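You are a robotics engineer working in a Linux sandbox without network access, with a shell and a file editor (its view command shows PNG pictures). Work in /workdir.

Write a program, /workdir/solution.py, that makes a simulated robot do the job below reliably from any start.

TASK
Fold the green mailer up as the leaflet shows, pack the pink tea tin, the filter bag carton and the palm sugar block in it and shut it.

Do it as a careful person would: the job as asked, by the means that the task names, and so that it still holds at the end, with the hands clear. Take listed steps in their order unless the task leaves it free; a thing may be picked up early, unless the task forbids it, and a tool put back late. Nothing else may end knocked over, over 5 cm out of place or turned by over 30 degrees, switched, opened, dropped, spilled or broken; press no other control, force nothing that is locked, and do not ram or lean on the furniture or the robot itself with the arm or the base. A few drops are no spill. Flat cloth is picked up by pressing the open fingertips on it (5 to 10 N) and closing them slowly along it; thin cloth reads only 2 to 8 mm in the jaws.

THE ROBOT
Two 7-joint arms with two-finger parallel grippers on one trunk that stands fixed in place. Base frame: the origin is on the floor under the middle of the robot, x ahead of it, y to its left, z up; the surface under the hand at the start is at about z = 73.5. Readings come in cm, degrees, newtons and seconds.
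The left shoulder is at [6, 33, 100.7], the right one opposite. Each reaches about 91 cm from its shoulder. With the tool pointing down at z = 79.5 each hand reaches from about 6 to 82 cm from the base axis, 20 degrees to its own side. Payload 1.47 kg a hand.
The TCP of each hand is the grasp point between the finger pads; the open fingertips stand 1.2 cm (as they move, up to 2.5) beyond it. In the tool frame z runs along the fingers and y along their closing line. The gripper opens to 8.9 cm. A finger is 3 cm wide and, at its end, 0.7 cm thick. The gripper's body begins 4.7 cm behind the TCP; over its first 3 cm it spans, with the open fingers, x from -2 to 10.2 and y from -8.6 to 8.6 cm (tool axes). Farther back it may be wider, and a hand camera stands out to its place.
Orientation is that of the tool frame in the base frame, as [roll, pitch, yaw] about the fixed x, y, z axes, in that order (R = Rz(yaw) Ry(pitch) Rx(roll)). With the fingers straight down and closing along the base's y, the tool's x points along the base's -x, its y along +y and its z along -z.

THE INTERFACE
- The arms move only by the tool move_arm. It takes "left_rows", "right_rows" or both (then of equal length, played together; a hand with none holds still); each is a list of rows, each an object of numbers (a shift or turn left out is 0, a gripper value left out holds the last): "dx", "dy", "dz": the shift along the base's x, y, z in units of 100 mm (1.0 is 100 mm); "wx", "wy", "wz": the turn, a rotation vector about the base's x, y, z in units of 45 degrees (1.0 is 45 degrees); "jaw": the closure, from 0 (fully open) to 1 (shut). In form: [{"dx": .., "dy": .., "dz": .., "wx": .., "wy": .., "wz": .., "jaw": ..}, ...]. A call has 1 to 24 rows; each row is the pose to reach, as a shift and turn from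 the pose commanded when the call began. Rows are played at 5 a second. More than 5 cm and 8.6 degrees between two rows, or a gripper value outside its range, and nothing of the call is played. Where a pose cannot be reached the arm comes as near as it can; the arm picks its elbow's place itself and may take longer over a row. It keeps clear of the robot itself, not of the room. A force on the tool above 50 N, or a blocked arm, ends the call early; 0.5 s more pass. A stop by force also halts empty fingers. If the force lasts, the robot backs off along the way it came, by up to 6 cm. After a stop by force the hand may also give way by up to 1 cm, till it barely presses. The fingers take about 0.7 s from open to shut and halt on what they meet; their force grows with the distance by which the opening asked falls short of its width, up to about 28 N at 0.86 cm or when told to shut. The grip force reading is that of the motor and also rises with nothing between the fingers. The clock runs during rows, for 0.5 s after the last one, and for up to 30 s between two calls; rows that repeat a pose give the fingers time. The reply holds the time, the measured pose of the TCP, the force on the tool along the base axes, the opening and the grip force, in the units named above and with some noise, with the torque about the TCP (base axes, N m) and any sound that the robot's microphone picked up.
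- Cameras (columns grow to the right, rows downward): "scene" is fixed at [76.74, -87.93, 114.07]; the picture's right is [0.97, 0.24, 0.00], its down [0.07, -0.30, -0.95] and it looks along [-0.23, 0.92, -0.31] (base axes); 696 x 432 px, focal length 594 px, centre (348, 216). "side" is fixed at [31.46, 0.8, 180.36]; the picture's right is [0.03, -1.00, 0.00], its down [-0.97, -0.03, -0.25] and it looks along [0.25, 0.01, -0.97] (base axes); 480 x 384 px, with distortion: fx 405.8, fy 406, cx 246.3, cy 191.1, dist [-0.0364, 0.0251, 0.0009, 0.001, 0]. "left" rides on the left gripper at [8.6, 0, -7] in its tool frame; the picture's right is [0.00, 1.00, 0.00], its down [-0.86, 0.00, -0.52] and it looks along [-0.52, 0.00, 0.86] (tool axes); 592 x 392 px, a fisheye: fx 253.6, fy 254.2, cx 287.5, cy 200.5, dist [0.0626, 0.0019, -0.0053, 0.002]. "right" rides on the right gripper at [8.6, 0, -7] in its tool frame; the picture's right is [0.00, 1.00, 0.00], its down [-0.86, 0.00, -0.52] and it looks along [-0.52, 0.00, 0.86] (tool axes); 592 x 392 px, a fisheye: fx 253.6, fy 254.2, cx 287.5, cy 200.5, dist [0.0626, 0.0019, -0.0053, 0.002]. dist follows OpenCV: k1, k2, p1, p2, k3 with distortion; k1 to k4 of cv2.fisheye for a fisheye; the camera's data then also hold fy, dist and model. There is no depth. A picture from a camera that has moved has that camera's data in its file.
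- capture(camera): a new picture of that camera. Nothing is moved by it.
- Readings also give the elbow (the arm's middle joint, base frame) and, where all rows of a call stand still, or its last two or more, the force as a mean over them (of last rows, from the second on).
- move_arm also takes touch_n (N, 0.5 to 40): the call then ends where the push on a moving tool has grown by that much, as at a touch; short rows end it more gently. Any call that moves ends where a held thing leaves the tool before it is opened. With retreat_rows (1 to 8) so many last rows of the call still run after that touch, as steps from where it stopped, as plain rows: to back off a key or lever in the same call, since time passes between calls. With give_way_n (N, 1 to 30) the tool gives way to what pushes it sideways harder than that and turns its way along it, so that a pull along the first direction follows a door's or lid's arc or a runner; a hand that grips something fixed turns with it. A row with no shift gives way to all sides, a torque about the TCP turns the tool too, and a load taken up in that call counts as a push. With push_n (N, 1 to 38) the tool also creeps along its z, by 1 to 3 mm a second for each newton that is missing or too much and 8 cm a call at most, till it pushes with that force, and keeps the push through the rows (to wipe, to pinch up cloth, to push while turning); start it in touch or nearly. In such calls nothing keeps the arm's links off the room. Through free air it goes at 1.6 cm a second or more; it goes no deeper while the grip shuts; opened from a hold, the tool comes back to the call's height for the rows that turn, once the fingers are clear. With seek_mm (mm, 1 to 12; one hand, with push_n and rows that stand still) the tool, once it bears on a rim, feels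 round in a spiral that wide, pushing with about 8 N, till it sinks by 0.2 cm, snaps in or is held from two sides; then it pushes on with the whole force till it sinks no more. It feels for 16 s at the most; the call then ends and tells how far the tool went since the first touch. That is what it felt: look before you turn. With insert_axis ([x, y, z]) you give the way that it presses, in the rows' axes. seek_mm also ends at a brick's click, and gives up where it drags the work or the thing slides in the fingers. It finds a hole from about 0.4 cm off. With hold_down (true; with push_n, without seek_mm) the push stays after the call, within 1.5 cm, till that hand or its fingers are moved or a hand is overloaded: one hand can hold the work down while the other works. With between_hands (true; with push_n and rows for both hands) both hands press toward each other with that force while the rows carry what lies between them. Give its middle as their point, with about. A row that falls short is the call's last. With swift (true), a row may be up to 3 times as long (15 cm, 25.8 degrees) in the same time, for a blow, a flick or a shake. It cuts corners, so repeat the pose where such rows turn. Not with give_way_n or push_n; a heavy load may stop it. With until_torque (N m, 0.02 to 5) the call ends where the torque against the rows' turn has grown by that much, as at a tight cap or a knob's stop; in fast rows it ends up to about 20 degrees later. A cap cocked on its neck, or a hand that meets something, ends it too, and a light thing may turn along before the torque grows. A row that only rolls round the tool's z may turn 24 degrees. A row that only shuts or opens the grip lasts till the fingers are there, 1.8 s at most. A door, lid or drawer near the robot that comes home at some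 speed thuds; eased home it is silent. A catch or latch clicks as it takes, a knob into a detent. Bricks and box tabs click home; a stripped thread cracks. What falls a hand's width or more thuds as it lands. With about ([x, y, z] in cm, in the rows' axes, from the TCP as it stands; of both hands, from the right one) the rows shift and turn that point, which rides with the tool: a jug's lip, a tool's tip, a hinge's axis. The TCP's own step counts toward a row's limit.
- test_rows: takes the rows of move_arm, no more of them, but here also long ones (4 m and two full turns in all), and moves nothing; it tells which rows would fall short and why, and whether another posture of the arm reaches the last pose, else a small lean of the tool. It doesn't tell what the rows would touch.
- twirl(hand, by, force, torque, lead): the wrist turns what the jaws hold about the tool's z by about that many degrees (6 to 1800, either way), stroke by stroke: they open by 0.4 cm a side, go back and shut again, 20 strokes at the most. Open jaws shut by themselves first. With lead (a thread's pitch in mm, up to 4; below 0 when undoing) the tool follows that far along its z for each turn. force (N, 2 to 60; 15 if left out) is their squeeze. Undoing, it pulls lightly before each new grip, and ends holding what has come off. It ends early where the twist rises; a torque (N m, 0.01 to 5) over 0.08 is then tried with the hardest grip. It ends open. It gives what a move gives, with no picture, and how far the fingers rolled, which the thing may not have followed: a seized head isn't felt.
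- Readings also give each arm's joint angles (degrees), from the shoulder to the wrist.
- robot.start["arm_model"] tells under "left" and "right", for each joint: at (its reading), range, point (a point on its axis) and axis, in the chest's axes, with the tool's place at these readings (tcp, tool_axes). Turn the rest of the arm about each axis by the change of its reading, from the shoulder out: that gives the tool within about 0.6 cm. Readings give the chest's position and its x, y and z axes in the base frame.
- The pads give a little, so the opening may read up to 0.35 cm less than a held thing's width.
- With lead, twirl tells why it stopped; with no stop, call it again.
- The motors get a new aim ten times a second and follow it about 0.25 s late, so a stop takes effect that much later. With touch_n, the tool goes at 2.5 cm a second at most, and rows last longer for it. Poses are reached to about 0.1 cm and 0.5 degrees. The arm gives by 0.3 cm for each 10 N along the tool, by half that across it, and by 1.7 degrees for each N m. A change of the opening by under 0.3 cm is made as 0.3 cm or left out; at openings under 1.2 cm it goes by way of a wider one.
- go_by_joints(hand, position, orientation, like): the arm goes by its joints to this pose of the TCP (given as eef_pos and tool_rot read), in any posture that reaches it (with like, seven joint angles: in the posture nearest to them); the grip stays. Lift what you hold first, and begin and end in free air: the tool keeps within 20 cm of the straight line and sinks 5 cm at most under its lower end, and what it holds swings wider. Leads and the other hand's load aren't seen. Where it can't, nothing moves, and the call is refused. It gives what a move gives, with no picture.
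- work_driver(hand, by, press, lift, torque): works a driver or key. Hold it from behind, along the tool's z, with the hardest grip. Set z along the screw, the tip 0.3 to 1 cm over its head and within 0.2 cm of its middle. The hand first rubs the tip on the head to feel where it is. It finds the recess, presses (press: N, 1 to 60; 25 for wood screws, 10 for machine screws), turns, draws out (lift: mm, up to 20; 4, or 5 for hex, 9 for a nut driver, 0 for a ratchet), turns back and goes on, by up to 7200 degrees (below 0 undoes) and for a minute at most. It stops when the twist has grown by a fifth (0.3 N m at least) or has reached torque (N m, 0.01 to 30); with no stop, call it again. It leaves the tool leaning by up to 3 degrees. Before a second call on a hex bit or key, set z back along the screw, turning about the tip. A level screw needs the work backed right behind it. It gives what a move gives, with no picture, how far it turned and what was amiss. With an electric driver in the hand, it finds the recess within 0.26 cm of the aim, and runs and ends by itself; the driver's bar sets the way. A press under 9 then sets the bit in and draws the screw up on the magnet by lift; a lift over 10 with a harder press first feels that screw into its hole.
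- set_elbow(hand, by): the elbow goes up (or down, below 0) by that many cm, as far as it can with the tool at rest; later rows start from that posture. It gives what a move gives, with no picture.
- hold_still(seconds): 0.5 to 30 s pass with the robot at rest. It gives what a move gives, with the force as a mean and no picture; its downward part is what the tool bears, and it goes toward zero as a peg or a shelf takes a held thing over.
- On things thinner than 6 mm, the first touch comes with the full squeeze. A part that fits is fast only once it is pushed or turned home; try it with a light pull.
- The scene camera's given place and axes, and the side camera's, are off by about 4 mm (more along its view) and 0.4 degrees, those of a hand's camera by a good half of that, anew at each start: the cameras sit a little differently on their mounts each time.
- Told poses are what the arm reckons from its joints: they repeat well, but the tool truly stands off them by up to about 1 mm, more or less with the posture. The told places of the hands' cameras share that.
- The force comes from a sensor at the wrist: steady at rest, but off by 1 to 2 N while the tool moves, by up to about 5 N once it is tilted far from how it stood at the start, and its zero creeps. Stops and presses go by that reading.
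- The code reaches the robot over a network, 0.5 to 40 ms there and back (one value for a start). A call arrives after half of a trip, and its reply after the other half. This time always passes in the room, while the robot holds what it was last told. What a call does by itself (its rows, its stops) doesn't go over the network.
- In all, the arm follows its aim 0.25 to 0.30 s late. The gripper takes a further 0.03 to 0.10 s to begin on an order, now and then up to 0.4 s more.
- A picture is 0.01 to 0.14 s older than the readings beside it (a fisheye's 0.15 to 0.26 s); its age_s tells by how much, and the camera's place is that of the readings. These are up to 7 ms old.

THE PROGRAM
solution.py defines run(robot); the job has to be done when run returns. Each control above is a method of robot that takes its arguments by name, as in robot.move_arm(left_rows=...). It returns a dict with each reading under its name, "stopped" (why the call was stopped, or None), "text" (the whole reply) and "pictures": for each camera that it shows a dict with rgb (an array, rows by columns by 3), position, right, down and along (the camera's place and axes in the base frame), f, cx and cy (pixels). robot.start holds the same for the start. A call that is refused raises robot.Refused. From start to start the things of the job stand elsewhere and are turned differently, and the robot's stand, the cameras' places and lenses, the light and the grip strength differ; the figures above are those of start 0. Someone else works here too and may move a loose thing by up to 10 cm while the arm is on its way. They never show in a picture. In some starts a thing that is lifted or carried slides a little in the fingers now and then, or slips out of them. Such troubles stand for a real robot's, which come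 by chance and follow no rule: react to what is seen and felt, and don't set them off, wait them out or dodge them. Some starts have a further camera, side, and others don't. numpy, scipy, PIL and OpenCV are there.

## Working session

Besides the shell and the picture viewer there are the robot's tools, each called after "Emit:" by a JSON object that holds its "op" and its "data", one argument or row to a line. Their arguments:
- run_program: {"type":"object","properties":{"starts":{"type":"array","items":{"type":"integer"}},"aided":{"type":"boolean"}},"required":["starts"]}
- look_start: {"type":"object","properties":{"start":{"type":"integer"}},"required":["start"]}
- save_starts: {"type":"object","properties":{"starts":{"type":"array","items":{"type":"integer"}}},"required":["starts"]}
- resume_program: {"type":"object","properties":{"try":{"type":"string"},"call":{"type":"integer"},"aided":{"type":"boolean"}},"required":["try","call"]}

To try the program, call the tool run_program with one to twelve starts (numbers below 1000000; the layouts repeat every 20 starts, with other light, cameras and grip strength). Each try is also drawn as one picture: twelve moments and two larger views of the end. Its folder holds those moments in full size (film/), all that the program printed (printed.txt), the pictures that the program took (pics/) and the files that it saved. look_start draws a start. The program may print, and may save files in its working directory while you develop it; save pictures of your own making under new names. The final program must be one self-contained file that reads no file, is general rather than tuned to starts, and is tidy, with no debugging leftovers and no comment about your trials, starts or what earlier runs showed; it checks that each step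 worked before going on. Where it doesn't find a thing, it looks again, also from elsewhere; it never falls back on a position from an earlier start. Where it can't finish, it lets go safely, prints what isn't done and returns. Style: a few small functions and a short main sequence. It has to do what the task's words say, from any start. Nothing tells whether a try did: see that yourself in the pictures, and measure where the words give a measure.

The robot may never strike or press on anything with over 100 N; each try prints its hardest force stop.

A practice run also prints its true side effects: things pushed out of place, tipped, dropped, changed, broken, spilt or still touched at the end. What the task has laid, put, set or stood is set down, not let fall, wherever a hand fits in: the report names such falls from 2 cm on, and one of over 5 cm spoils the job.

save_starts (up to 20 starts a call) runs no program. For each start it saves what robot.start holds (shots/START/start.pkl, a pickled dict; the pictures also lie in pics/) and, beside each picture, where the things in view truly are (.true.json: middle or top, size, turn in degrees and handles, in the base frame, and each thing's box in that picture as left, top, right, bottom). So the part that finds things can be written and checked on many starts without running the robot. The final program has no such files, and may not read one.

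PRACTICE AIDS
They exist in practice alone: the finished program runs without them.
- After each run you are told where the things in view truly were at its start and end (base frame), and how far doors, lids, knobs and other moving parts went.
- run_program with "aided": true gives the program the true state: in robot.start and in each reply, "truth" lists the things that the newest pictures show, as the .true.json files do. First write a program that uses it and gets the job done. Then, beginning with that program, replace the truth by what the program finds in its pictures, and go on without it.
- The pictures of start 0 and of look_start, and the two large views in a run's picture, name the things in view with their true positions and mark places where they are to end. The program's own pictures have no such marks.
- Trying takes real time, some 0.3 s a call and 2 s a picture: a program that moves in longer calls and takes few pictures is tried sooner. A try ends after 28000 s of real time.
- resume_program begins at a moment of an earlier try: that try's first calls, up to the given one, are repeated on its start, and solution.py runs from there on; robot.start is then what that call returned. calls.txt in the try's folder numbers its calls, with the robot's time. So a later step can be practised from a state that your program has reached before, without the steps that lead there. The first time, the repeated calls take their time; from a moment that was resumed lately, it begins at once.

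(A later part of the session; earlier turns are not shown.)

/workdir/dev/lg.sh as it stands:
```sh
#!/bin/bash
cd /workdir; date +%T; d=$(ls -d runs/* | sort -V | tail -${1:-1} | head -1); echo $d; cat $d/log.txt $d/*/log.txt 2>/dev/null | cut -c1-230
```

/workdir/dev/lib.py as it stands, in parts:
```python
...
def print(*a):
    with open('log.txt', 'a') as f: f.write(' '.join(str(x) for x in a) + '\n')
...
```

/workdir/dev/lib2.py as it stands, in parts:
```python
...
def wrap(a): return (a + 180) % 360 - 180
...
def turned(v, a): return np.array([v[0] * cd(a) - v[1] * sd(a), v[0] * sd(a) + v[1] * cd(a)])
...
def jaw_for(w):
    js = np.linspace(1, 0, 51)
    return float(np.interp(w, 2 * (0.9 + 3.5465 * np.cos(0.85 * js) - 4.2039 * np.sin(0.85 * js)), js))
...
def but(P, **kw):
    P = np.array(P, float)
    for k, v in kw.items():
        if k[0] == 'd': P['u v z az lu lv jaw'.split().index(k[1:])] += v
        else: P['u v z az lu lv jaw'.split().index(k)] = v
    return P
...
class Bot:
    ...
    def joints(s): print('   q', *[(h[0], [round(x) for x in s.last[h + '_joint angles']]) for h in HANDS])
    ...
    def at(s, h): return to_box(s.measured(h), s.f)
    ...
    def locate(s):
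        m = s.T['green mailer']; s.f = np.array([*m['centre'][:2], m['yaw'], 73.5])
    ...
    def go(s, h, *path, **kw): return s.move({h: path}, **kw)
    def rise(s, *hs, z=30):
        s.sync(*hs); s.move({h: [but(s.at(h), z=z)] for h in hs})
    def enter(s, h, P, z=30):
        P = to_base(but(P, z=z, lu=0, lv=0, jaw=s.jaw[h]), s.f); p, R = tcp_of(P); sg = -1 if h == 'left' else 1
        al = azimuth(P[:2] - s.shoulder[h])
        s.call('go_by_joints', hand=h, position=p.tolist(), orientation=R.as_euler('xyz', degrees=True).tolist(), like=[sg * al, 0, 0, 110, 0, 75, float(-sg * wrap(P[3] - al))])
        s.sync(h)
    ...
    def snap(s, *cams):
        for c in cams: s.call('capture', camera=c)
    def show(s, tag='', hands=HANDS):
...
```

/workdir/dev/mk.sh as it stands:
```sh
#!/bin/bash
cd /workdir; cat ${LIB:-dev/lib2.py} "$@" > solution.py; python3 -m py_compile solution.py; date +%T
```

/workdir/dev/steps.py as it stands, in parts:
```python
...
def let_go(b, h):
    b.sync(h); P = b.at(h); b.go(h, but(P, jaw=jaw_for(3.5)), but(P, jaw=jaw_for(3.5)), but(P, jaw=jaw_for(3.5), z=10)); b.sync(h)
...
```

```bash
cd /workdir && cat dev/geo.py dev/cam.py dev/lay.py dev/rect.py dev/mont.py; for f in e9 e10 e11 e12 e13 e15; do echo "## $f"; cat dev/$f.py; done
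```

```text
import numpy as np, cv2
from scipy.spatial.transform import Rotation as Rot
exec(open('/workdir/dev/lib2.py').read().split('class Bot')[0].replace('def print','def _print'))
def opening(j): return 2 * (0.9 + 3.5465 * np.cos(0.85 * j) - 4.2039 * np.sin(0.85 * j))
def boxes(j):
    w = max(opening(j), 0) / 2; t = tip_reach(j); B = {}
    for s, n in ((1, '+'), (-1, '-')):
        for name, x, y0, y1, z0, z1 in (('tip', 1.55, w, w + .65, t - 1.1, t), ('finger', 1.55, w, w + 1.25, t - 4.2, t - 1.1), ('root', 1.55, w, w + 2.3, t - 5.5, t - 4.2),
                ('root2', 1.9, w + .3, w + 3.4, t - 6.8, t - 5.5), ('knuckle', 1.9, 2, np.interp(j, [0, .5, 1], [8.6, 7.3, 5.1]), -9.5, np.interp(j, [0, .5, 1], [-5.3, -4.3, -3.5]))):
            B[name + n] = np.array([[-x, min(s * y0, s * y1), z0], [x, max(s * y0, s * y1), z1]])
    B['palm'] = np.array([[-2, -5.2, -8], [3.7, 5.2, -4.7]]); B['body'] = np.array([[-3.7, -5.2, -16], [3.7, 5.2, -8]])
    B['bbox'] = np.array([[-5.6, -2.5, -12], [-3, 2.5, -8]]); B['cam'] = np.array([[7.2, -1.6, -10.4], [11.4, 1.6, -6.2]])
    B['rod'] = np.array([[3.7, -.7, -11.5], [9, .7, -8.5]]); B['wrist'] = np.array([[-4, -4, -29], [4, 4, -16]])
    return B
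def dist(P, pts, skip=()):
    p, R = tcp_of(np.array(P, float)); q = R.inv().apply(pts - p); best = (99, '')
    for n, (lo, hi) in boxes(P[6]).items():
        if n.rstrip('+-') in skip: continue
        d = np.maximum(lo - q, q - hi); d = np.linalg.norm(np.maximum(d, 0), axis=1) + np.minimum(d.max(1), 0)
        if d.min() < best[0]: best = (d.min(), n)
    return best
def hand_pts(P, skip=(), n=4):
    p, R = tcp_of(np.array(P, float)); out = []
    for k, (lo, hi) in boxes(P[6]).items():
        if k.rstrip('+-') in skip: continue
        g = np.stack(np.meshgrid(*[np.linspace(a, b, n) for a, b in zip(lo, hi)]), -1).reshape(-1, 3); out.append(g)
    return R.apply(np.vstack(out)) + p
def rectp(x, y0, y1): return [(-x, y0), (x, y0), (x, y1), (-x, y1)]
# name: parent, hinge point, outward azimuth, outline (flat coordinates)
PANELS = {'base': (None, (0, 0), 0, rectp(9.3, -5.9, 5.9)), 'front': ('base', (0, -5.9), -90, rectp(9, -12.2, -5.9)), 'back': ('base', (0, 5.9), 90, rectp(9, 5.9, 12.2)),
    'lid': ('back', (0, 12.2), 90, rectp(8.2, 12.2, 23.67)), 'tuck': ('lid', (0, 23.67), 90, [(-7.7, 23.67), (7.7, 23.67), (7.7, 27.5), (7.1, 28.7), (6, 29.3), (-6, 29.3), (-7.1, 28.7), (-7.7, 27.5)])}
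for s, n in ((1, 'R'), (-1, 'L')):
    m = lambda o, t=1: [(s * x, t * y) for x, y in o]; a = 90 - 90 * s
    ear = [(9, 6.1), (13.9, 6.1), (14.3, 6.6), (14.3, 10.4), (12, 11.75), (9, 12)]
    PANELS['fear' + n] = ('front', (9 * s, -9), a, m(ear, -1)); PANELS['bear' + n] = ('back', (9 * s, 9), a, m(ear))
    PANELS['outer' + n] = ('base', (9.3 * s, 0), a, m([(9.3, -5.9), (15.63, -5.9), (15.63, 5.9), (9.3, 5.9)]))
    PANELS['top' + n] = ('outer' + n, (15.63 * s, 0), a, m([(15.63, -5.5), (16.3, -5.5), (16.3, 5.5), (15.63, 5.5)]))
    PANELS['inner' + n] = ('top' + n, (16.3 * s, 0), a, m([(16.3, -5.5), (22.4, -5.2), (22.4, 5.2), (16.3, 5.5)]))
    PANELS['wing' + n] = ('lid', (8.2 * s, 18), a, m([(8.2, 12.4), (9.5, 12.7), (11, 13.7), (12.5, 15.4), (13.6, 17.3), (13.6, 21), (8.2, 22.85)]))
def place(name, pts, ang):
    pts = np.array(pts, float)
    if pts.shape[-1] == 2: pts = np.c_[pts, np.full(len(pts), 0.15)]
    while PANELS[name][0]:
        par, h, a, _ = PANELS[name]; h = np.array([*h, 0.15])
        pts = Rot.from_rotvec(np.array([sd(a), -cd(a), 0]) * ang.get(name, 0), degrees=True).apply(pts - h) + h; name = par
    return pts
_fill = {}
def cloud(ang, only=None, skip=()):
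    out = []
    for n, (_, _, _, o) in PANELS.items():
        if n in skip or (only and n not in only): continue
        if n not in _fill:
            o = np.array(o, np.float32); g = np.stack(np.meshgrid(*[np.arange(a, b, 0.8) for a, b in zip(o.min(0), o.max(0))]), -1).reshape(-1, 2)
            g = [p for p in g if cv2.pointPolygonTest(o, (float(p[0]), float(p[1])), False) > 0]
            e = np.vstack([np.linspace(a, b, int(np.linalg.norm(b - a) / 0.4) + 2) for a, b in zip(o, np.roll(o, 1, 0))])
            _fill[n] = np.vstack([e] + g)
        out.append(place(n, _fill[n], ang))
    return np.vstack(out)
def draw(ang, poses, path='/tmp/a.png', S=14, views=((0, 1), (0, 2), (1, 2))):
    tiles = []
    for ax in views:
        im = np.full((560, 620, 3), 255, np.uint8); o = np.array([310, 300 if ax[1] == 1 else 520])
        px = lambda p: (p[:, list(ax)] * [S, -S] + o).astype(np.int32)
        for n, (_, _, _, ol) in PANELS.items(): cv2.polylines(im, [px(place(n, ol, ang))], True, (0, 150, 0), 2)
        for i, P in enumerate(poses):
            p, R = tcp_of(np.array(P, float))
            for lo, hi in boxes(P[6]).values():
                g = np.stack(np.meshgrid(*zip(lo, hi)), -1).reshape(-1, 3)
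                cv2.polylines(im, [cv2.convexHull(px(R.apply(g) + p))], True, [(200, 0, 0), (0, 0, 200), (0, 0, 0), (200, 0, 200)][i % 4], 1)
        tiles.append(im)
    cv2.imwrite(path, np.hstack(tiles))
import numpy as np, cv2
def project(c, P):
    P = np.atleast_2d(np.asarray(P, float))
    M = np.array([c['right'], c['down'], c['along']], float)
    q = (P - np.asarray(c['position'])) @ M.T
    z = q[:, 2]
    if c.get('model') == 'fisheye':
        r = np.hypot(q[:, 0], q[:, 1]); t = np.arctan2(r, z); k = c['dist']
        s = t * (1 + k[0] * t**2 + k[1] * t**4 + k[2] * t**6 + k[3] * t**8) / np.maximum(r, 1e-9)
        x, y = q[:, 0] * s, q[:, 1] * s
    else:
        x, y = q[:, 0] / z, q[:, 1] / z
        if 'dist' in c:
            k1, k2, p1, p2, k3 = c['dist']; r2 = x * x + y * y; g = 1 + k1 * r2 + k2 * r2**2 + k3 * r2**3
            x, y = x * g + 2 * p1 * x * y + p2 * (r2 + 2 * x * x), y * g + p1 * (r2 + 2 * y * y) + 2 * p2 * x * y
    return np.column_stack([c['cx'] + c['f'] * x, c['cy'] + c.get('fy', c['f']) * y])
def rays(c, uv):
    uv = np.atleast_2d(np.asarray(uv, float))
    x = (uv[:, 0] - c['cx']) / c['f']; y = (uv[:, 1] - c['cy']) / c.get('fy', c['f'])
    if c.get('model') == 'fisheye':
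        d = np.hypot(x, y); t = d.copy(); k = c['dist']
        for _ in range(12): t = d / (1 + k[0] * t**2 + k[1] * t**4 + k[2] * t**6 + k[3] * t**8)
        s = np.sin(t) / np.maximum(d, 1e-9); q = np.column_stack([x * s, y * s, np.cos(t)])
    else:
        if 'dist' in c:
            u = cv2.undistortPoints(np.column_stack([x, y])[:, None], np.eye(3), np.array(c['dist'], float))[:, 0]; x, y = u.T
        q = np.column_stack([x, y, np.ones_like(x)])
    return q @ np.array([c['right'], c['down'], c['along']], float)
def on_plane(c, uv, z):
    r = rays(c, uv); p = np.asarray(c['position'], float)
    return p + r * ((z - p[2]) / r[:, 2])[:, None]
import sys,json,glob; sys.path.insert(0,'dev')
from cam import *
from PIL import Image
S=2.6
x,y=np.meshgrid(np.arange(125,5,-1/S),np.arange(75,-55,-1/S),indexing='ij')
P=np.stack([x,y,np.full_like(x,73.5)],-1)
tiles=[]
for s in range(20):
    f=glob.glob(f'shots/{s}/pics/*side.png')[0]; c=json.load(open(f[:-4]+'.json')); im=np.array(Image.open(f).convert('RGB'))
    uv=project(c,P.reshape(-1,3)).reshape(*x.shape,2).astype(np.float32)
    A=cv2.remap(im,uv[...,0],uv[...,1],cv2.INTER_LINEAR); A=np.clip(A*(110/A[A>0].mean()),0,255).astype(np.uint8)
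    px=lambda X,Y:(int((75-Y)*S),int((125-X)*S))
    for X in (25,50,75,100): cv2.line(A,px(X,75),px(X,-55),(255,255,0),1)
    cv2.line(A,px(125,0),px(5,0),(255,255,0),1)
    cv2.putText(A,str(s),(4,18),0,0.7,(255,255,255),2); tiles.append(A)
Image.fromarray(np.vstack([np.hstack(tiles[i:i+5]) for i in range(0,20,5)])).save('/tmp/a.png')
import sys,json; sys.path.insert(0,'dev')
from cam import *
from PIL import Image
c0=np.array([60.5,26.4]); a=np.radians(-99.2)
S=30
u,v=np.meshgrid(np.arange(-24*S,24*S)/S, -np.arange(-31*S,14*S)/S)
P=np.stack([c0[0]+u*np.cos(a)-v*np.sin(a),c0[1]+u*np.sin(a)+v*np.cos(a),np.full_like(u,73.8)],-1)
def rect(n):
    c=json.load(open(f'runs/002_start11/pics/{n}_left.json')); im=np.array(Image.open(f'runs/002_start11/pics/{n}_left.png').convert('RGB'))
    uv=project(c,P.reshape(-1,3)).reshape(*u.shape,2).astype(np.float32)
    return cv2.remap(im,uv[...,0],uv[...,1],cv2.INTER_CUBIC)
A=rect('009'); B=rect('005')
A[v>7]=B[v>7]
A=np.clip(A*1.4,0,255).astype(np.uint8)
for k in range(-24,25,2):
    x=(k+24)*S; cv2.line(A,(x,0),(x,A.shape[0]),(255,255,255) if k%10==0 else (150,150,255),1) if k%2==0 else 0; cv2.putText(A,str(k),(x+2,12),0,0.4,(255,255,0))
for k in range(-14,31,2):
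    y=(31-k)*S; cv2.line(A,(0,y),(A.shape[1],y),(255,255,255) if k%10==0 else (150,150,255),1); cv2.putText(A,str(k),(2,y-2),0,0.4,(255,255,0))
Image.fromarray(A).save('/tmp/a.png')
import sys
from PIL import Image, ImageDraw
def mont(files,out,cols=2,scale=1.0):
    ims=[Image.open(f).convert('RGB') for f in files]
    w=int(max(i.size[0] for i in ims)*scale);h=int(max(i.size[1] for i in ims)*scale)
    rows=(len(ims)+cols-1)//cols
    M=Image.new('RGB',(w*cols,h*rows))
    for i,im in enumerate(ims):
        im=im.resize((int(im.size[0]*scale),int(im.size[1]*scale)),Image.LANCZOS)
        ImageDraw.Draw(im).text((3,3),files[i].split('/')[-1],fill=(255,255,0))
        M.paste(im,((i%cols)*w,(i//cols)*h))
    M.save(out)
if __name__=='__main__':
    mont(sys.argv[4:],sys.argv[1],int(sys.argv[2]),float(sys.argv[3]))
## e9
def run(robot):
    b = Bot(robot); b.locate()
    front_wall(b); back_wall(b)
## e10
def run(robot):
    b = Bot(robot); b.locate()
    turn_box(b, (48, 21, -90)); b.locate()
    grip_front(b, 'right', (4, 0, 25)); b.show('grip'); b.go('right', *[b.aim('right')] * 2, push_n=12, hold_down=True, insert_axis=[0, 0, -1]); b.show('held'); b.locate()
    ear(b, 'left', -1, 1); ear(b, 'left', -1, -1); b.snap('scene', 'side', 'left')
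## e11
def run(robot):
    b = Bot(robot); b.snap('scene'); b.locate()
    side(b, 'left', -1)
## e12
def run(robot):
    b = Bot(robot); b.snap('side'); b.locate(); h = 'right'; H = np.array([-2.5, -5.9])
    arc = lambda t: under(H, -90, t, 5.2, 25)
    for T in (137, 142, 147, 152, 157, 163):
        b.go(h, *[arc(t) for t in np.linspace(120, T, 6)]); b.wait(0.5); b.show('over %d' % T, [h]); b.wait(4); b.show('held', [h])
        if b.force(h)[2] > 28: break
        b.go(h, *[arc(t) for t in np.linspace(125, 70, 5)]); b.wait(0.5); b.show('rest', [h])
    b.go(h, *[arc(t) for t in np.linspace(125, 70, 5)]); b.wait(0.5); b.show('rest', [h]); b.wait(20); b.show('later', [h])
    for i in range(3):
        b.go(h, *[arc(t) for t in np.linspace(80, 120, 6)]); b.wait(0.5); b.show('push', [h])
        b.go(h, *[arc(t) for t in np.linspace(110, 70, 5)]); b.wait(0.5); b.show('rest', [h])
## e13
def run(robot):
    b = Bot(robot); b.snap('side'); b.locate()
    grip_front(b, 'right', (4, 0, 25)); b.show('held'); b.snap('scene'); b.locate()
    ear(b, 'left', -1, BACK, BACK_OUT); ear(b, 'left', -1, FRONT, FRONT_OUT); b.snap('scene', 'side')
    right_back_wall(b, 'left', -1); b.locate(); roll(b, 'left', -1)
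## e15
def main(b):
    b.snap('side'); b.locate(); h = 'right'; s = 1; M = lambda *P: mirror(P, s)
    b.only = 'RIW ROW RWT'.split(); b.show('start')
    b.go(h, M(8.7, 0, 9, 90, 0, -28, 1), M(8.7, 0, 7.9, 90, 0, -28, 1))
    for n in (4, 4, 4, 4):
        b.go(h, M(8.7, 0, 6.5, 90, 0, -28, 1), step=0.2, touch_n=n); b.show('press', [h])
    for z in (7.1, 6.9, 6.7):
        b.go(h, M(8.7, 0, z, 90, 0, -28, 1)); b.show('press', [h])
    b.go(h, M(8.7, -3, 10, 90, 0, -28, 1)); b.snap('scene', 'side', h); b.show('free')
```

View /workdir/start0/pics/000_side.png

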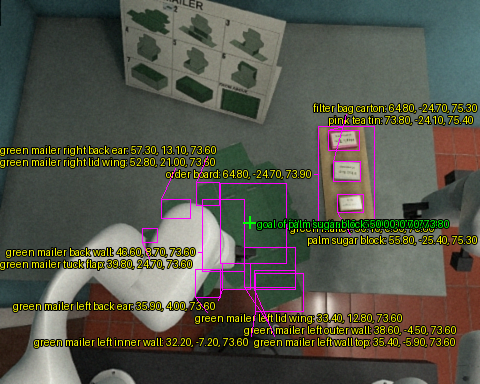

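View /workdir/start0/pics/000_scene.png

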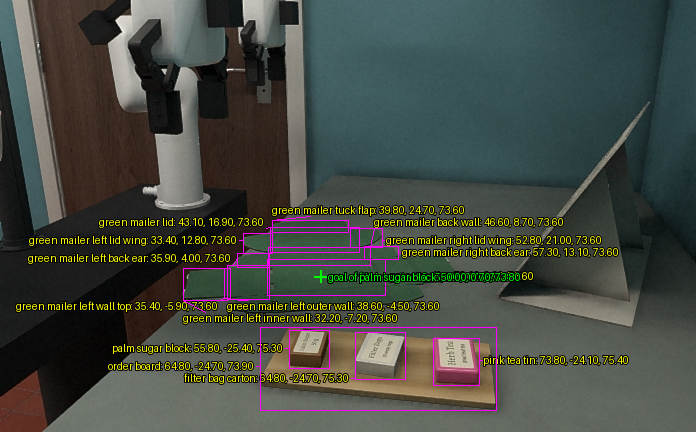

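```bash
cd /workdir && python3 - <<'E'
import json,glob,numpy as np
for s in range(20):
    T={}
    for f in glob.glob(f'shots/{s}/pics/*.true.json'):
        j=json.load(open(f)); j=j if isinstance(j,list) else j.get('things',j)
        for t in j: T[t['name']]=t
    if s==16:
        for k in T:
            if 'mailer ' not in k: print(k,T[k])
    o=''
    for k in ('pink tea tin','filter bag carton','palm sugar block','order board'):
        t=T[k]; p=np.array(t.get('centre',t.get('top'))[:2]); o+=f" {k[:4]} ({p[0]:.0f},{p[1]:.0f}) y{t['yaw']:.0f} d{np.linalg.norm(p-[6,-33]):.0f}"
    print(s,o)
E
cat runs/038_start16/calls.txt | tail -5; sed -n 1,60p dev/lib.py | grep -n "class Arm" ; grep -n "class Arm" -A45 dev/lib.py
```

```text
0  pink (74,-24) y98 d68 filt (65,-25) y89 d59 palm (56,-25) y97 d50 orde (65,-25) y94 d59
1  pink (62,-27) y61 d56 filt (54,-22) y52 d49 palm (47,-18) y60 d43 orde (54,-22) y57 d49
2  pink (65,-25) y68 d59 filt (57,-21) y59 d52 palm (49,-17) y67 d46 orde (57,-21) y64 d52
3  pink (54,-27) y-98 d48 filt (63,-29) y-107 d57 palm (72,-30) y-99 d66 orde (63,-29) y-102 d57
4  pink (35,-12) y-83 d36 filt (44,-12) y-92 d43 palm (53,-11) y-84 d52 orde (44,-12) y-87 d43
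162 245.8 s move_arm
163 246.9 s move_arm
164 246.9 s capture
165 246.9 s capture
166 246.9 s capture
21:class Arm:
21:class Arm:
22-    """Kinematics of one arm in the base frame."""
23-    def __init__(s, start, h):
24-        m = start['arm_model'][h]; C = np.array(start['chest axes']).T; c = np.array(start['chest position'])
25-        s.at = np.radians(m['at']); s.lim = np.radians(m['range'])
26-        s.pt = np.array(m['point']) @ C.T + c; s.ax = np.array(m['axis']) @ C.T
27-        s.ax /= np.linalg.norm(s.ax, axis=1)[:, None]
28-        s.tcp = C @ m['tcp'] + c; s.R = Rot.from_matrix(C @ np.array(m['tool_axes']).T).as_matrix()
29-    def fk(s, q):
30-        R = np.eye(3); t = np.zeros(3); pts = []; axs = []
31-        for p, a, d in zip(s.pt, s.ax, q - s.at):
32-            pts.append(R @ p + t); axs.append(R @ a)
33-            J = cv2.Rodrigues(a * d)[0]; t = t + R @ (p - J @ p); R = R @ J
34-        return R @ s.tcp + t, R @ s.R, np.array(pts), np.array(axs)
35-    def ik(s, p, R, q, rest=None, n=60):
36-        q = np.array(q, float); Rm = R.as_matrix()
37-        for i in range(n):
38-            t, M, pts, axs = s.fk(q)
39-            e = np.r_[(p - t) / 30, cv2.Rodrigues(Rm @ M.T)[0].ravel()]
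40-            J = np.vstack([np.cross(axs, t - pts).T / 30, axs.T])
41-            P = J.T @ np.linalg.inv(J @ J.T + 1e-4 * np.eye(6))
42-            dq = P @ e
43-            if rest is not None and i < n - 15: dq += 0.3 * (np.eye(7) - P @ J) @ ((rest - q) * [0, 0, 1, 0, 0, 0, 0])
44-            elif np.abs(e).max() < 1e-4: break
45-            q = np.clip(q + dq * min(1, 0.4 / max(np.abs(dq).max(), 1e-9)), s.lim[:, 0], s.lim[:, 1])
46-        return q, np.linalg.norm(e)
47-    def posture(s, p, R):
48-        """Elbow-up joint angles (degrees) for a pose, and how far they miss it."""
49-        sg = s.ax[0, 2]; al = np.arctan2(*(p - s.pt[0])[1::-1]); x = R.apply([1, 0, 0])
50-        j7 = (-sg * (np.arctan2(x[1], x[0]) - al) + np.pi) % (2 * np.pi) - np.pi
51-        q0 = np.array([sg * al, 0.3, 0, 1.7, 0, 1.3, j7])
52-        q, e = s.ik(p, R, q0, q0)
53-        return np.degrees(q), e
54-class Bot:
55-    """Poses are (tip point, rotation, jaw) in the box frame."""
56-    def __init__(s, robot):
57-        s.r = robot; s.last = robot.start; s.T = {}; s.note()
58-        s.cmd = {h: s.pose(h) for h in HANDS}
59-        s.jaw = {h: jaw_for(s.last[h + '_opening']) for h in HANDS}
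60-        s.o = np.zeros(3); s.Q = Rot.identity(); s.n = 0
61-        s.arm = {h: Arm(robot.start, h) for h in HANDS} if 'arm_model' in robot.start else None
62-    def note(s):
63-        s.fresh = set()
64-        for t in s.last.get('truth') or []:
65-            k = t['name'].replace('green mailer ', ''); s.T[k] = t; s.fresh.add(k)
66-    def call(s, name, **kw):Traceback (most recent call last):
  File "<stdin>", line 12, in <module>
KeyError: 'order board'
```

```bash
cd /workdir && python3 - <<'E'
import json,glob,numpy as np
for s in range(20):
    T={}
    for f in glob.glob(f'shots/{s}/pics/*.true.json'):
        j=json.load(open(f)); j=j if isinstance(j,list) else j.get('things',j)
        for t in j: T[t['name']]=t
    if s in(16,5):
        print([k for k in T if 'mailer ' not in k])
    if s==16:
        for k in T:
            if 'mailer ' not in k: print(k,T[k])
    o=''
    for k in T:
        if 'mailer' in k or 'goal' in k: continue
        t=T[k]; p=np.array(t.get('centre',t.get('top'))[:2]); o+=f" {k[:9]} ({p[0]:.0f},{p[1]:.0f}) y{t['yaw']:.0f} d{np.linalg.norm(p-[6,-33]):.0f}"
    print(s,o)
E
```

```text
0  pink tea  (74,-24) y98 d68 filter ba (65,-25) y89 d59 palm suga (56,-25) y97 d50 order boa (65,-25) y94 d59
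1  pink tea  (62,-27) y61 d56 filter ba (54,-22) y52 d49 palm suga (47,-18) y60 d43 order boa (54,-22) y57 d49
2  pink tea  (65,-25) y68 d59 filter ba (57,-21) y59 d52 palm suga (49,-17) y67 d46 order boa (57,-21) y64 d52
3  pink tea  (54,-27) y-98 d48 filter ba (63,-29) y-107 d57 palm suga (72,-30) y-99 d66 order boa (63,-29) y-102 d57
4  pink tea  (35,-12) y-83 d36 filter ba (44,-12) y-92 d43 palm suga (53,-11) y-84 d52 order boa (44,-12) y-87 d43
['green mailer', 'pink tea tin', 'filter bag carton', 'palm sugar block']
5  pink tea  (69,-18) y171 d65 filter ba (67,-26) y162 d61 palm suga (65,-35) y170 d59
6  pink tea  (67,-8) y124 d66 filter ba (60,-12) y115 d57 palm suga (52,-16) y123 d49 order boa (60,-12) y120 d57
7  pink tea  (43,-18) y-80 d40 filter ba (52,-17) y-89 d49 palm suga (61,-16) y-81 d57 order boa (52,-17) y-84 d49
8  pink tea  (67,-26) y89 d61 filter ba (58,-25) y80 d52 palm suga (49,-25) y88 d44
9  pink tea  (66,-11) y-179 d64 filter ba (66,-20) y172 d61 palm suga (65,-29) y-180 d60 order boa (66,-20) y177 d61
10  pink tea  (62,-4) y163 d63 filter ba (58,-12) y154 d57 palm suga (55,-20) y162 d51 order boa (58,-12) y159 d57
11  pink tea  (57,-27) y3 d51 filter ba (57,-18) y-6 d53 palm suga (57,-9) y2 d57 order boa (57,-18) y-1 d53
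12  pink tea  (60,-13) y-179 d58 filter ba (60,-22) y172 d55 palm suga (59,-31) y180 d53
13  pink tea  (65,-21) y125 d60 filter ba (57,-26) y116 d52 palm suga (49,-31) y124 d43 order boa (57,-26) y121 d52
14  pink tea  (53,-27) y-98 d47 filter ba (62,-29) y-107 d56 palm suga (70,-31) y-99 d65
15  pink tea  (64,-22) y57 d60 filter ba (57,-16) y48 d54 palm suga (50,-11) y56 d50 order boa (57,-16) y53 d54
['green mailer', 'pink tea tin', 'filter bag carton', 'palm sugar block', 'order board']
green mailer {'name': 'green mailer', 'centre': [50.2, 12.3, 73.6], 'size': [18.6, 11.8, 0.3], 'yaw': 1.0, 'tilt': 0, 'foot_top_z': [73.5, 73.8], 'box': [242, 138, 314, 230]}
pink tea tin {'name': 'pink tea tin', 'centre': [57.5, -29.0, 75.4], 'size': [7.5, 5.0, 2.0], 'yaw': 13.0, 'tilt': 0, 'foot_top_z': [74.4, 76.4], 'box': [83, 205, 117, 240]}
filter bag carton {'name': 'filter bag carton', 'centre': [56.1, -20.1, 75.3], 'size': [7.0, 4.8, 1.8], 'yaw': 4.0, 'tilt': 0, 'foot_top_z': [74.4, 76.2], 'box': [112, 202, 145, 235]}
palm sugar block {'name': 'palm sugar block', 'centre': [54.7, -11.2, 75.3], 'size': [6.0, 4.0, 1.8], 'yaw': 12.0, 'tilt': 0, 'foot_top_z': [74.4, 76.2], 'box': [147, 197, 179, 229]}
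order board {'name': 'order board', 'centre': [56.1, -20.1, 73.9], 'size': [13.0, 27.0, 0.9], 'yaw': 9.0, 'tilt': 0, 'foot_top_z': [73.5, 74.4], 'box': [78, 176, 196, 248]}
16  pink tea  (58,-29) y13 d52 filter ba (56,-20) y4 d52 palm suga (55,-11) y12 d53 order boa (56,-20) y9 d52
17  pink tea  (53,-24) y-101 d48 filter ba (62,-26) y-110 d56 palm suga (70,-28) y-102 d64
18  pink tea  (59,-12) y141 d57 filter ba (53,-19) y132 d49 palm suga (47,-26) y140 d41
19  pink tea  (62,-20) y-13 d58 filter ba (65,-11) y-22 d63 palm suga (67,-2) y-14 d69
```

```bash
cd /workdir && python3 - <<'E'
import json,glob,numpy as np
for f in glob.glob(f'shots/16/pics/*side.true.json'):
    j=json.load(open(f)); print(type(j), list(j)[:5] if isinstance(j,dict) else '')
    j=j if isinstance(j,list) else j.get('things',j)
    for t in j: print(t)
E
grep -rl -i "inside" runs shots start0 2>/dev/null | head; ls runs/042_start16; cat runs/042_start16/*.txt | tail -30 | cut -c1-300
```

```text
<class 'dict'> ['time_s', 'things']
{'name': 'green mailer', 'centre': [50.2, 12.3, 73.6], 'size': [18.6, 11.8, 0.3], 'yaw': 1.0, 'tilt': 0, 'foot_top_z': [73.5, 73.8], 'box': [192, 150, 275, 230]}
{'name': 'pink tea tin', 'centre': [57.5, -29.0, 75.4], 'size': [7.5, 5.0, 2.0], 'yaw': 13.0, 'tilt': 0, 'foot_top_z': [74.4, 76.4], 'box': [102, 307, 141, 344]}
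{'name': 'green mailer inside', 'top': [50.2, 12.7, 73.8], 'size': [14.2, 9.1], 'yaw': 1.0}
{'name': 'filter bag carton', 'centre': [56.1, -20.1, 75.3], 'size': [7.0, 4.8, 1.8], 'yaw': 4.0, 'tilt': 0, 'foot_top_z': [74.4, 76.2], 'box': [130, 276, 167, 312]}
{'name': 'palm sugar block', 'centre': [54.7, -11.2, 75.3], 'size': [6.0, 4.0, 1.8], 'yaw': 12.0, 'tilt': 0, 'foot_top_z': [74.4, 76.2], 'box': [158, 249, 189, 278]}
{'name': 'order board', 'centre': [56.1, -20.1, 73.9], 'size': [13.0, 27.0, 0.9], 'yaw': 9.0, 'tilt': 0, 'foot_top_z': [73.5, 74.4], 'box': [90, 233, 207, 361]}
{'name': 'green mailer left outer wall', 'centre': [37.7, 12.0, 73.6], 'moves': 'turns', 'axis': [-0.02, 1.0, 0.0], 'pivot': [40.9, 12.1, 73.6], 'now': -0.0, 'shut_open': [90.0, 0.0], 'box': [176, 134, 225, 179]}
{'name': 'green mailer left wall top', 'centre': [34.2, 11.9, 73.6], 'moves': 'turns', 'axis': [-0.02, 1.0, 0.0], 'pivot': [34.6, 11.9, 73.6], 'now': -0.0, 'shut_open': [90.0, 0.0], 'box': [176, 134, 209, 163]}
{'name': 'green mailer left inner wall', 'centre': [30.8, 11.9, 73.6], 'handles': [[28.5, 11.8, 73.6]], 'moves': 'turns', 'axis': [-0.02, 1.0, 0.0], 'pivot': [33.9, 11.9, 73.6], 'now': -0.0, 'shut_open': [90.0, 0.0], 'box': [161, 120, 207, 161]}
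{'name': 'green mailer left back ear', 'centre': [38.4, 21.0, 73.6], 'handles': [[36.3, 20.5, 73.6]], 'moves': 'turns', 'axis': [-0.02, 1.0, 0.0], 'pivot': [41.0, 21.2, 73.6], 'now': 0.0, 'shut_open': [90.0, 0.0], 'box': [215, 127, 243, 150]}
{'name': 'green mailer left front ear', 'centre': [38.8, 3.1, 73.6], 'handles': [[36.7, 3.5, 73.6]], 'moves': 'turns', 'axis': [-0.02, 1.0, 0.0], 'pivot': [41.4, 3.0, 73.6], 'now': -0.0, 'shut_open': [90.0, 0.0], 'box': [166, 168, 192, 196]}
{'name': 'green mailer front wall', 'centre': [50.4, 3.3, 73.6], 'moves': 'turns', 'axis': [-1.0, -0.02, 0.0], 'pivot': [50.3, 6.4, 73.6], 'now': 0.0, 'shut_open': [90.0, 0.0], 'box': [175, 180, 241, 247]}
{'name': 'green mailer back wall', 'centre': [50.0, 21.4, 73.6], 'moves': 'turns', 'axis': [1.0, 0.02, 0.0], 'pivot': [50.1, 18.2, 73.6], 'now': -0.0, 'shut_open': [90.0, 0.0], 'box': [226, 136, 292, 198]}
{'name': 'green mailer right front ear', 'centre': [62.0, 3.7, 73.6], 'handles': [[64.1, 4.1, 73.6]], 'moves': 'turns', 'axis': [0.02, -1.0, 0.0], 'pivot': [59.4, 3.4, 73.6], 'now': -0.0, 'shut_open': [90.0, 0.0], 'box': [224, 230, 255, 258]}
{'name': 'green mailer left lid wing', 'centre': [39.3, 30.1, 73.6], 'handles': [[37.0, 31.2, 73.6]], 'moves': 'turns', 'axis': [-0.02, 1.0, 0.0], 'pivot': [41.6, 29.9, 73.6], 'now': 0.0, 'shut_open': [90.0, 0.0], 'box': [243, 105, 274, 137]}
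{'name': 'green mailer lid', 'centre': [49.8, 30.3, 73.6], 'moves': 'turns', 'axis': [1.0, 0.02, 0.0], 'pivot': [49.9, 24.5, 73.6], 'now': -0.0, 'shut_open': [90.0, 0.0], 'box': [246, 111, 320, 179]}
runs/002_start11/printed.txt
shots/3/pics/000_side.true.json
shots/3/pics/000_scene.true.json
shots/3/pics/000_right.true.json
shots/3/pics/000_left.true.json
shots/8/pics/000_side.true.json
shots/8/pics/000_scene.true.json
shots/8/pics/000_right.true.json
shots/8/pics/000_left.true.json
shots/5/pics/000_side.true.json
calls.txt
film
film.png
log.txt
pics
printed.txt
solution.py
237 349.9 s move_arm
238 350.6 s move_arm
239 356.1 s hold_still
240 356.1 s capture
241 358.3 s move_arm
242 358.3 s capture
243 359.3 s move_arm
244 361.0 s move_arm
245 366.5 s hold_still
246 366.5 s capture
247 366.5 s capture
248 366.5 s capture
#10 334s hold: L[-11.96,1.97,30.03] F[-0.3,0.0,0.1] R[10.12,-0.01,6.11] F[4.0,-4.8,16.8] | box -0.1,0.0,0.0 y0 | BW=89.3 FW=89.9 LLW=87.7 lid=-3.4 RLW=83.3 TF=60.3
#12 337s over: L[4.48,3.87,15.77] F[1.0,-0.2,0.1] R[10.23,0.09,6.08] F[7.0,-6.6,25.4] | box 0.0,0.0,0.0 y0 | BW=89.3 FW=89.9 LLW=87.7 lid=-3.4 RLW=83.3 TF=60.9
#13 338s lid: L[4.47,-0.40,15.59] F[0.0,2.1,1.0] | box 0.0,0.0,0.0 y0 | BW=91.0 FW=89.9 LLW=87.7 lid=12.7 RLW=83.3 TF=60.7
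#14 339s lid: L[4.35,-2.79,14.32] F[-1.1,7.0,2.6] | box -0.1,-0.1,0.0 y1 | BW=91.2 FW=89.9 LLW=87.7 lid=27.7 RLW=84.1 TF=60.7
#15 341s lid: L[4.45,-5.30,11.87] F[0.5,2.0,2.0] | box -0.1,-0.2,0.0 y2 | BW=91.2 FW=89.9 LLW=88.1 lid=51.6 RLW=88.8 TF=60.6
#17 342s tuck: L[4.44,-3.32,11.51] F[1.5,-1.9,2.1] | box -0.1,-0.2,0.0 y1 | BW=91.1 FW=89.9 LLW=88.2 lid=55.5 RLW=88.8 TF=86.9
#18 343s tuck: L[4.40,-2.84,11.20] F[0.5,-2.9,2.5] | box -0.2,-0.1,0.0 y1 | BW=90.0 FW=89.9 LLW=88.2 lid=57.0 RLW=88.8 TF=112.0
#20 345s in: L[4.49,-3.58,9.06] F[0.4,-0.6,1.2] | box -0.2,-0.1,0.0 y1 | BW=90.0 FW=89.9 LLW=88.5 lid=67.6 RLW=88.6 TF=112.5
#22 347s open: L[4.45,-5.55,9.65] F[1.3,1.1,2.0] | box -0.2,-0.1,0.0 y1 | BW=91.2 FW=89.4 LLW=88.6 lid=70.5 RLW=88.5 TF=102.9
#23 348s down: L[4.44,-5.82,8.77] F[0.7,0.9,3.0] | box -0.2,-0.1,0.0 y1 | BW=91.2 FW=89.4 LLW=88.8 lid=76.7 RLW=88.4 TF=100.2
#24 348s down: L[4.42,-5.98,7.86] F[0.3,0.9,0.9] | box -0.2,-0.1,0.0 y1 | BW=91.2 FW=89.4 LLW=88.9 lid=83.2 RLW=88.2 TF=95.7
#25 349s down: L[4.41,-6.00,7.34] F[0.1,0.6,1.9] | box -0.2,-0.1,0.0 y1 | BW=91.1 FW=89.3 LLW=89.0 lid=87.0 RLW=88.1 TF=92.5
#26 350s down: L[4.42,-5.99,7.02] F[-0.1,0.8,2.2] | box -0.2,-0.1,0.0 y1 | BW=91.1 FW=89.3 LLW=89.0 lid=89.1 RLW=88.1 TF=90.5
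#27 351s down: L[4.43,-6.04,6.72] F[-0.4,0.4,3.5] | box -0.2,-0.1,0.0 y1 | BW=91.1 FW=89.3 LLW=89.1 lid=91.2 RLW=88.1 TF=88.3
#29 356s held: L[4.42,-6.03,6.72] F[-0.3,0.9,3.2] R[10.06,0.12,5.92] F[4.0,-5.5,24.3] | box -0.2,-0.1,0.0 y1 | BW=91.1 FW=89.3 LLW=89.1 lid=91.2 RLW=88.1 TF=88.3
#31 358s free: L[4.40,-6.00,14.65] F[-0.1,0.0,-0.3] R[10.05,0.15,5.92] F[4.9,-5.8,25.2] | box -0.2,-0.1,0.0 y1 | BW=91.1 FW=89.3 LLW=89.1 lid=91.2 RLW=88.1 TF=88.3
   ! 32 stopped in row 2 (right hand): the held thing left the tool; the commanded pose is now the measured one
#37 366s end: L[4.44,-5.92,29.99] F[0.2,0.5,0.0] R[10.56,-0.06,30.02] F[0.3,-0.2,-0.3] | box -0.2,-0.1,0.0 y1 | BW=91.1 FW=89.3 LLW=89.1 lid=91.2 RLW=88.1 TF=88.3
```

```bash
cd /workdir
cat > dev/e20.py <<'E'
GOODS = {'palm sugar block': dict(width=4, turn=90, slot=(-3.6, 0.3), off=0, lean=0),
         'pink tea tin': dict(width=7.5, turn=0, slot=(1.5, 3.1), off=1.5, lean=12),
         'filter bag carton': dict(width=7, turn=0, slot=(1.6, -2.3), off=0, lean=0)}
def where(b, name):
    t = b.T[name]; q = turned(np.array(t['centre'][:2]) - b.f[:2], -b.f[2])
    print('   ', name, q.round(2), t['foot_top_z'], round(wrap(t['yaw'] - b.f[2])), t['tilt'])
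def pack(b, name):
    g = GOODS[name]; h = 'right'; t = b.T[name]; box = b.f.copy()
    yaw = t['yaw'] + g['turn']; yaw = 174 + wrap(2 * (yaw - 174)) / 2
    b.f = np.array([*t['centre'][:2], yaw, 74.4])
    G = np.array([0, -g['off'], 0.9, -90, 0, -g['lean'], jaw_for(min(g['width'] + 2.4, 8.9))])
    b.go(h, but(G, z=16), but(G, z=5), G); b.show('at', [h]); b.joints()
    G[6] = jaw_for(g['width'] - 1); b.go(h, G, G, G); print('opening', b.last[h + '_opening'], b.last[h + '_grip_force'])
    b.go(h, but(G, z=3), but(G, z=10)); b.snap(h); b.show('lifted', [h])
    b.f = box; S = but(G, du=g['slot'][0], dv=g['slot'][1], dz=0.3)
    b.go(h, but(S, z=10.5, du=14, v=-3), but(S, z=10.5, v=-1), but(S, z=9, v=min(S[1], 0.3)), but(S, z=6), but(S, dz=0.8)); b.snap('side', h); b.show('over', [h]); where(b, name); b.joints()
    b.go(h, but(S, dz=-0.5), step=0.25, touch_n=3); b.snap('side'); b.show('down', [h]); where(b, name)
    S = but(b.at(h), jaw=jaw_for(g['width'] + 0.8)); b.go(h, S, S, but(S, z=6), but(S, z=10, v=min(S[1], 0))); b.snap('side', h); b.show('free', [h]); where(b, name)
def main(b):
    b.snap('side', 'scene'); b.locate(); b.only = 'lid TF BW FW'.split()
    let_go(b, 'left'); b.go('left', [-14, -7, 14, 180, -25, 0, 1]); b.rise('left'); b.enter('left', [-22, -4, 0, 180, 0, 0, 1])
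    b.go('right', [16, -3, 14, 90, 10, -10, 1]); b.rise('right'); b.enter('right', [30, 0, 0, 180, 0, 0, 1]); b.snap('side', 'scene'); b.locate()
    for name in GOODS:
        pack(b, name)
        if 'sugar' in name:
            P = np.array([-0.3, 0.3, 1.2, -90, 0, 0, 1])
            b.go('right', but(P, z=9), P, step=3); b.go('right', but(P, u=-2.95), step=0.5); b.go('right', but(P, u=-2), but(P, u=-1, z=10)); b.snap('side', 'right'); b.show('nudged'); where(b, name)
        b.go('right', [20, -3, 14, -90, 0, 0, 0.3]); b.locate()
    b.snap('side', 'scene', 'left')
    for name in GOODS: where(b, name)
E
dev/mk.sh dev/steps.py dev/e20.py
```

```text
16:42:33
```

Emit:
{"op": "resume_program", "data": {
  "try": "038_start16",
  "call": 166,
  "aided": true
}}

```text
start 16: the program ran to its end; ended at 315 s after 59 calls; force stops 0; side effects: none; picture: runs/044_start16/film.png
truly, at the start (base frame, cm): green mailer middle [50.2, 12.3, 73.6], turned 1.0 degrees; pink tea tin middle [57.5, -29.0, 75.4], turned 13.0 degrees; green mailer inside top [50.2, 12.7, 73.8], turned 1.0 degrees; filter bag carton middle [56.1, -20.1, 75.3], turned 4.0 degrees; palm sugar block middle [54.7, -11.2, 75.3], turned 12.0 degrees; order board middle [56.1, -20.1, 73.9], turned 9.0 degrees; green mailer left outer wall middle [37.7, 12.0, 73.6], turned to -0.0 degrees (shut 90.0, open 0.0); green mailer left wall top middle [34.2, 11.9, 73.6], turned to -0.0 degrees (shut 90.0, open 0.0); green mailer left inner wall middle [30.8, 11.9, 73.6], turned to -0.0 degrees (shut 90.0, open 0.0); green mailer left back ear middle [38.4, 21.0, 73.6], turned to 0.0 degrees (shut 90.0, open 0.0); green mailer left front ear middle [38.8, 3.1, 73.6], turned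 to -0.0 degrees (shut 90.0, open 0.0); green mailer front wall middle [50.4, 3.3, 73.6], turned to 0.0 degrees (shut 90.0, open 0.0); green mailer back wall middle [50.0, 21.4, 73.6], turned to -0.0 degrees (shut 90.0, open 0.0); green mailer right front ear middle [62.0, 3.7, 73.6], turned to -0.0 degrees (shut 90.0, open 0.0); green mailer left lid wing middle [39.3, 30.1, 73.6], turned to 0.0 degrees (shut 90.0, open 0.0); green mailer lid middle [49.8, 30.3, 73.6], turned to -0.0 degrees (shut 90.0, open 0.0)
truly, at the end (base frame, cm): green mailer middle [47.6, 21.2, 73.6], turned -90.0 degrees; pink tea tin middle [50.6, 19.8, 74.8], turned 90.0 degrees; green mailer inside top [48.0, 21.2, 73.8], turned -90.0 degrees; filter bag carton middle [45.4, 19.6, 74.7], turned 90.0 degrees; palm sugar block middle [47.8, 27.0, 74.7], turned 180.0 degrees; green mailer right lid wing middle [53.8, 10.7, 85.8], turned to -1.4 degrees (shut 90.0, open 0.0); green mailer right wall top middle [47.6, 12.2, 80.0], turned to 80.6 degrees (shut 90.0, open 0.0); green mailer right outer wall middle [47.6, 11.9, 76.8], turned to 89.6 degrees (shut 90.0, open 0.0); green mailer right inner wall middle [47.6, 12.6, 77.0], turned to 98.7 degrees (shut 90.0, open 0.0); green mailer lid middle [53.8, 21.2, 85.7], turned to -1.0 degrees (shut 90.0, open 0.0); green mailer tuck flap middle [54.0, 21.2, 94.2], turned to 0.8 degrees (shut 90.0, open 0.0); green mailer front wall middle [41.7, 21.2, 76.8], turned to 90.0 degrees (shut 90.0, open 0.0); green mailer left lid wing middle [53.8, 31.8, 85.8], turned to 1.1 degrees (shut 90.0, open 0.0); green mailer back wall middle [53.6, 21.2, 76.8], turned to 89.3 degrees (shut 90.0, open 0.0); order board middle [56.1, -20.1, 73.9],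 turned 9.0 degrees; green mailer left wall top middle [47.7, 30.2, 80.0], turned to 80.5 degrees (shut 90.0, open 0.0)
truly, parts that move: green mailer left outer wall turns from 90 (shut) to 0 (open) degrees: -0 at the start, -0 to 89.6 on the way, 89.6 at the end; green mailer left wall top turns from 90 (shut) to 0 (open) degrees: -0 at the start, -0 to 80.5 on the way, 80.5 at the end; green mailer left inner wall turns from 90 (shut) to 0 (open) degrees: -0 at the start, -0 to 98.8 on the way, 98.8 at the end; green mailer left back ear turns from 90 (shut) to 0 (open) degrees: 0 at the start, 0 to 89.5 on the way, 89.5 at the end; green mailer left front ear turns from 90 (shut) to 0 (open) degrees: -0 at the start, -0 to 89.5 on the way, 89.5 at the end; green mailer front wall turns from 90 (shut) to 0 (open) degrees: 0 at the start, 0 to 90 on the way, 90 at the end; green mailer back wall turns from 90 (shut) to 0 (open) degrees: -0 at the start, -0 to 89.3 on the way, 89.3 at the end; green mailer right front ear turns from 90 (shut) to 0 (open) degrees: -0 at the start, -0 to -0 on the way, -0 at the end
```

```bash
cd /workdir && dev/lg.sh
```

```text
16:43:38
runs/044_start16
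#12 262s at: R[0.01,0.07,0.95] F[-0.2,0.0,0.3] | box 32.8,0.3,0.0 y168 | lid=-1.2
   q ('l', [-15, -18, 0, 120, 0, 78, 75]) ('r', [69, 41, -49, 111, 42, 48, -16])
opening 4.0 28.0
#15 264s lifted: R[0.11,0.05,10.05] F[0.1,0.1,-0.6] | box 32.8,0.3,0.0 y168 | lid=-1.2
#19 272s over: R[-3.60,0.32,2.19] F[-0.0,-0.2,-0.5] | box 0.0,0.0,0.0 y0 | BW=89.2 FW=90.0 lid=-1.2
    palm sugar block [-3.6  0.2] [75.1, 76.9] -90 0
   q ('l', [-14, -18, 0, 120, 0, 78, 75]) ('r', [61, 66, -16, 47, 15, 69, -132])
#21 273s down: R[-3.74,0.33,0.97] F[0.5,-0.5,1.6] | box -0.1,0.0,0.0 y0 | BW=89.2 FW=90.0 lid=-1.1
    palm sugar block [-3.7  0.2] [73.8, 75.7] -90 0
#24 275s free: R[-3.82,-0.08,9.98] F[-0.1,-0.3,-0.5] | box -0.5,0.1,0.0 y0 | BW=89.3 FW=90.0 lid=-1.0
    palm sugar block [-3.9  0.2] [73.8, 75.6] -90 0
#29 281s nudged: L[-22.01,-4.01,30.02] F[-0.0,-0.4,0.0] R[-1.06,0.26,10.03] F[-0.0,-0.4,0.3] | box -0.5,0.1,0.0 y0 | BW=89.3 FW=90.0 lid=-1.0
    palm sugar block [-5.5  0.2] [73.8, 75.6] -91 0
#31 286s at: R[-0.01,-1.53,0.89] F[-0.0,-0.2,0.2] | box -1.8,-51.2,0.0 y77 | BW=89.3 FW=90.0 lid=-1.0
   q ('l', [-15, -18, 0, 120, 0, 78, 75]) ('r', [48, 33, -39, 119, 14, 35, -101])
opening 7.48 28.1
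#34 289s lifted: R[0.08,-1.49,10.00] F[0.3,0.0,0.2] | box -1.8,-51.2,0.0 y77 | BW=89.3 FW=90.0 lid=-1.0
#37 293s over: R[1.40,1.45,2.11] F[-0.0,-0.2,-0.4] | box 0.0,0.0,0.0 y0 | BW=89.3 FW=90.0 lid=-1.0
    pink tea tin [1.4 2.9] [75.2, 77.2] -180 0
   q ('l', [-14, -18, 0, 120, 0, 78, 75]) ('r', [66, 51, -18, 79, 6, 45, -128])
#39 295s down: R[1.41,1.55,1.21] F[0.2,-0.4,0.3] | box 0.0,0.0,0.0 y0 | BW=89.3 FW=90.0 lid=-1.0
    pink tea tin [1.4 3. ] [74.3, 76.3] -180 0
#42 297s free: R[1.43,-0.04,9.98] F[0.1,-0.2,-0.2] | box 0.0,0.0,0.0 y0 | BW=89.3 FW=90.0 lid=-1.0
    pink tea tin [1.4 2.9] [73.8, 75.8] -180 0
#44 302s at: R[-0.04,0.01,0.89] F[0.3,-0.1,0.2] | box 5.5,-41.9,0.0 y86 | lid=-1.0
   q ('l', [-15, -18, 0, 120, 0, 78, 75]) ('r', [44, 31, -30, 117, 24, 39, -96])
opening 7.0 27.7
#47 306s lifted: R[0.01,0.04,9.94] F[0.2,0.2,-0.1] | box 5.5,-41.9,0.0 y86 | lid=-1.0
#50 310s over: R[1.68,-2.30,1.88] F[0.2,-0.4,-0.7] | box 0.0,0.0,0.0 y0 | BW=89.3 FW=90.0 lid=-1.0
    filter bag carton [ 1.7 -2.3] [75.1, 77.0] -180 0
   q ('l', [-14, -18, 0, 120, 0, 78, 75]) ('r', [61, 50, -12, 76, 10, 55, -132])
#52 312s down: R[1.62,-2.28,0.64] F[-0.1,-0.3,-0.1] | box 0.0,0.0,0.0 y0 | BW=89.3 FW=90.0 lid=-1.0
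    filter bag carton [ 1.6 -2.3] [73.9, 75.7] -180 0
#55 313s free: R[1.67,-2.28,10.06] F[-0.0,-0.1,0.1] | box 0.1,-0.1,0.0 y0 | BW=89.3 FW=90.0 lid=-1.0
    filter bag carton [ 1.7 -2.3] [73.8, 75.6] -180 0
    palm sugar block [-5.8  0.2] [73.8, 75.6] -90 0
    pink tea tin [1.4 3. ] [73.8, 75.8] -180 0
    filter bag carton [ 1.6 -2.2] [73.8, 75.6] -180 0
```

```bash
cd /workdir && ls runs/044_start16/pics | grep png | tr '\n' ' '; python3 dev/mont.py /tmp/a.png 2 1.0 $(ls runs/044_start16/pics/*right.png | tail -7 | sed -n '1p;3p;4p;7p') $(ls runs/044_start16/pics/*left.png | tail -1) shots/16/pics/000_right.png
```

```text
205_right.png 206_side.png 207_scene.png 215_side.png 216_scene.png 220_right.png 223_side.png 224_right.png 227_side.png 229_side.png 230_right.png 234_side.png 235_right.png 241_right.png 243_side.png 244_right.png 246_side.png 248_side.png 249_right.png 255_right.png 257_side.png 258_right.png 260_side.png 262_side.png 263_right.png 265_side.png 266_scene.png 267_left.png 
```

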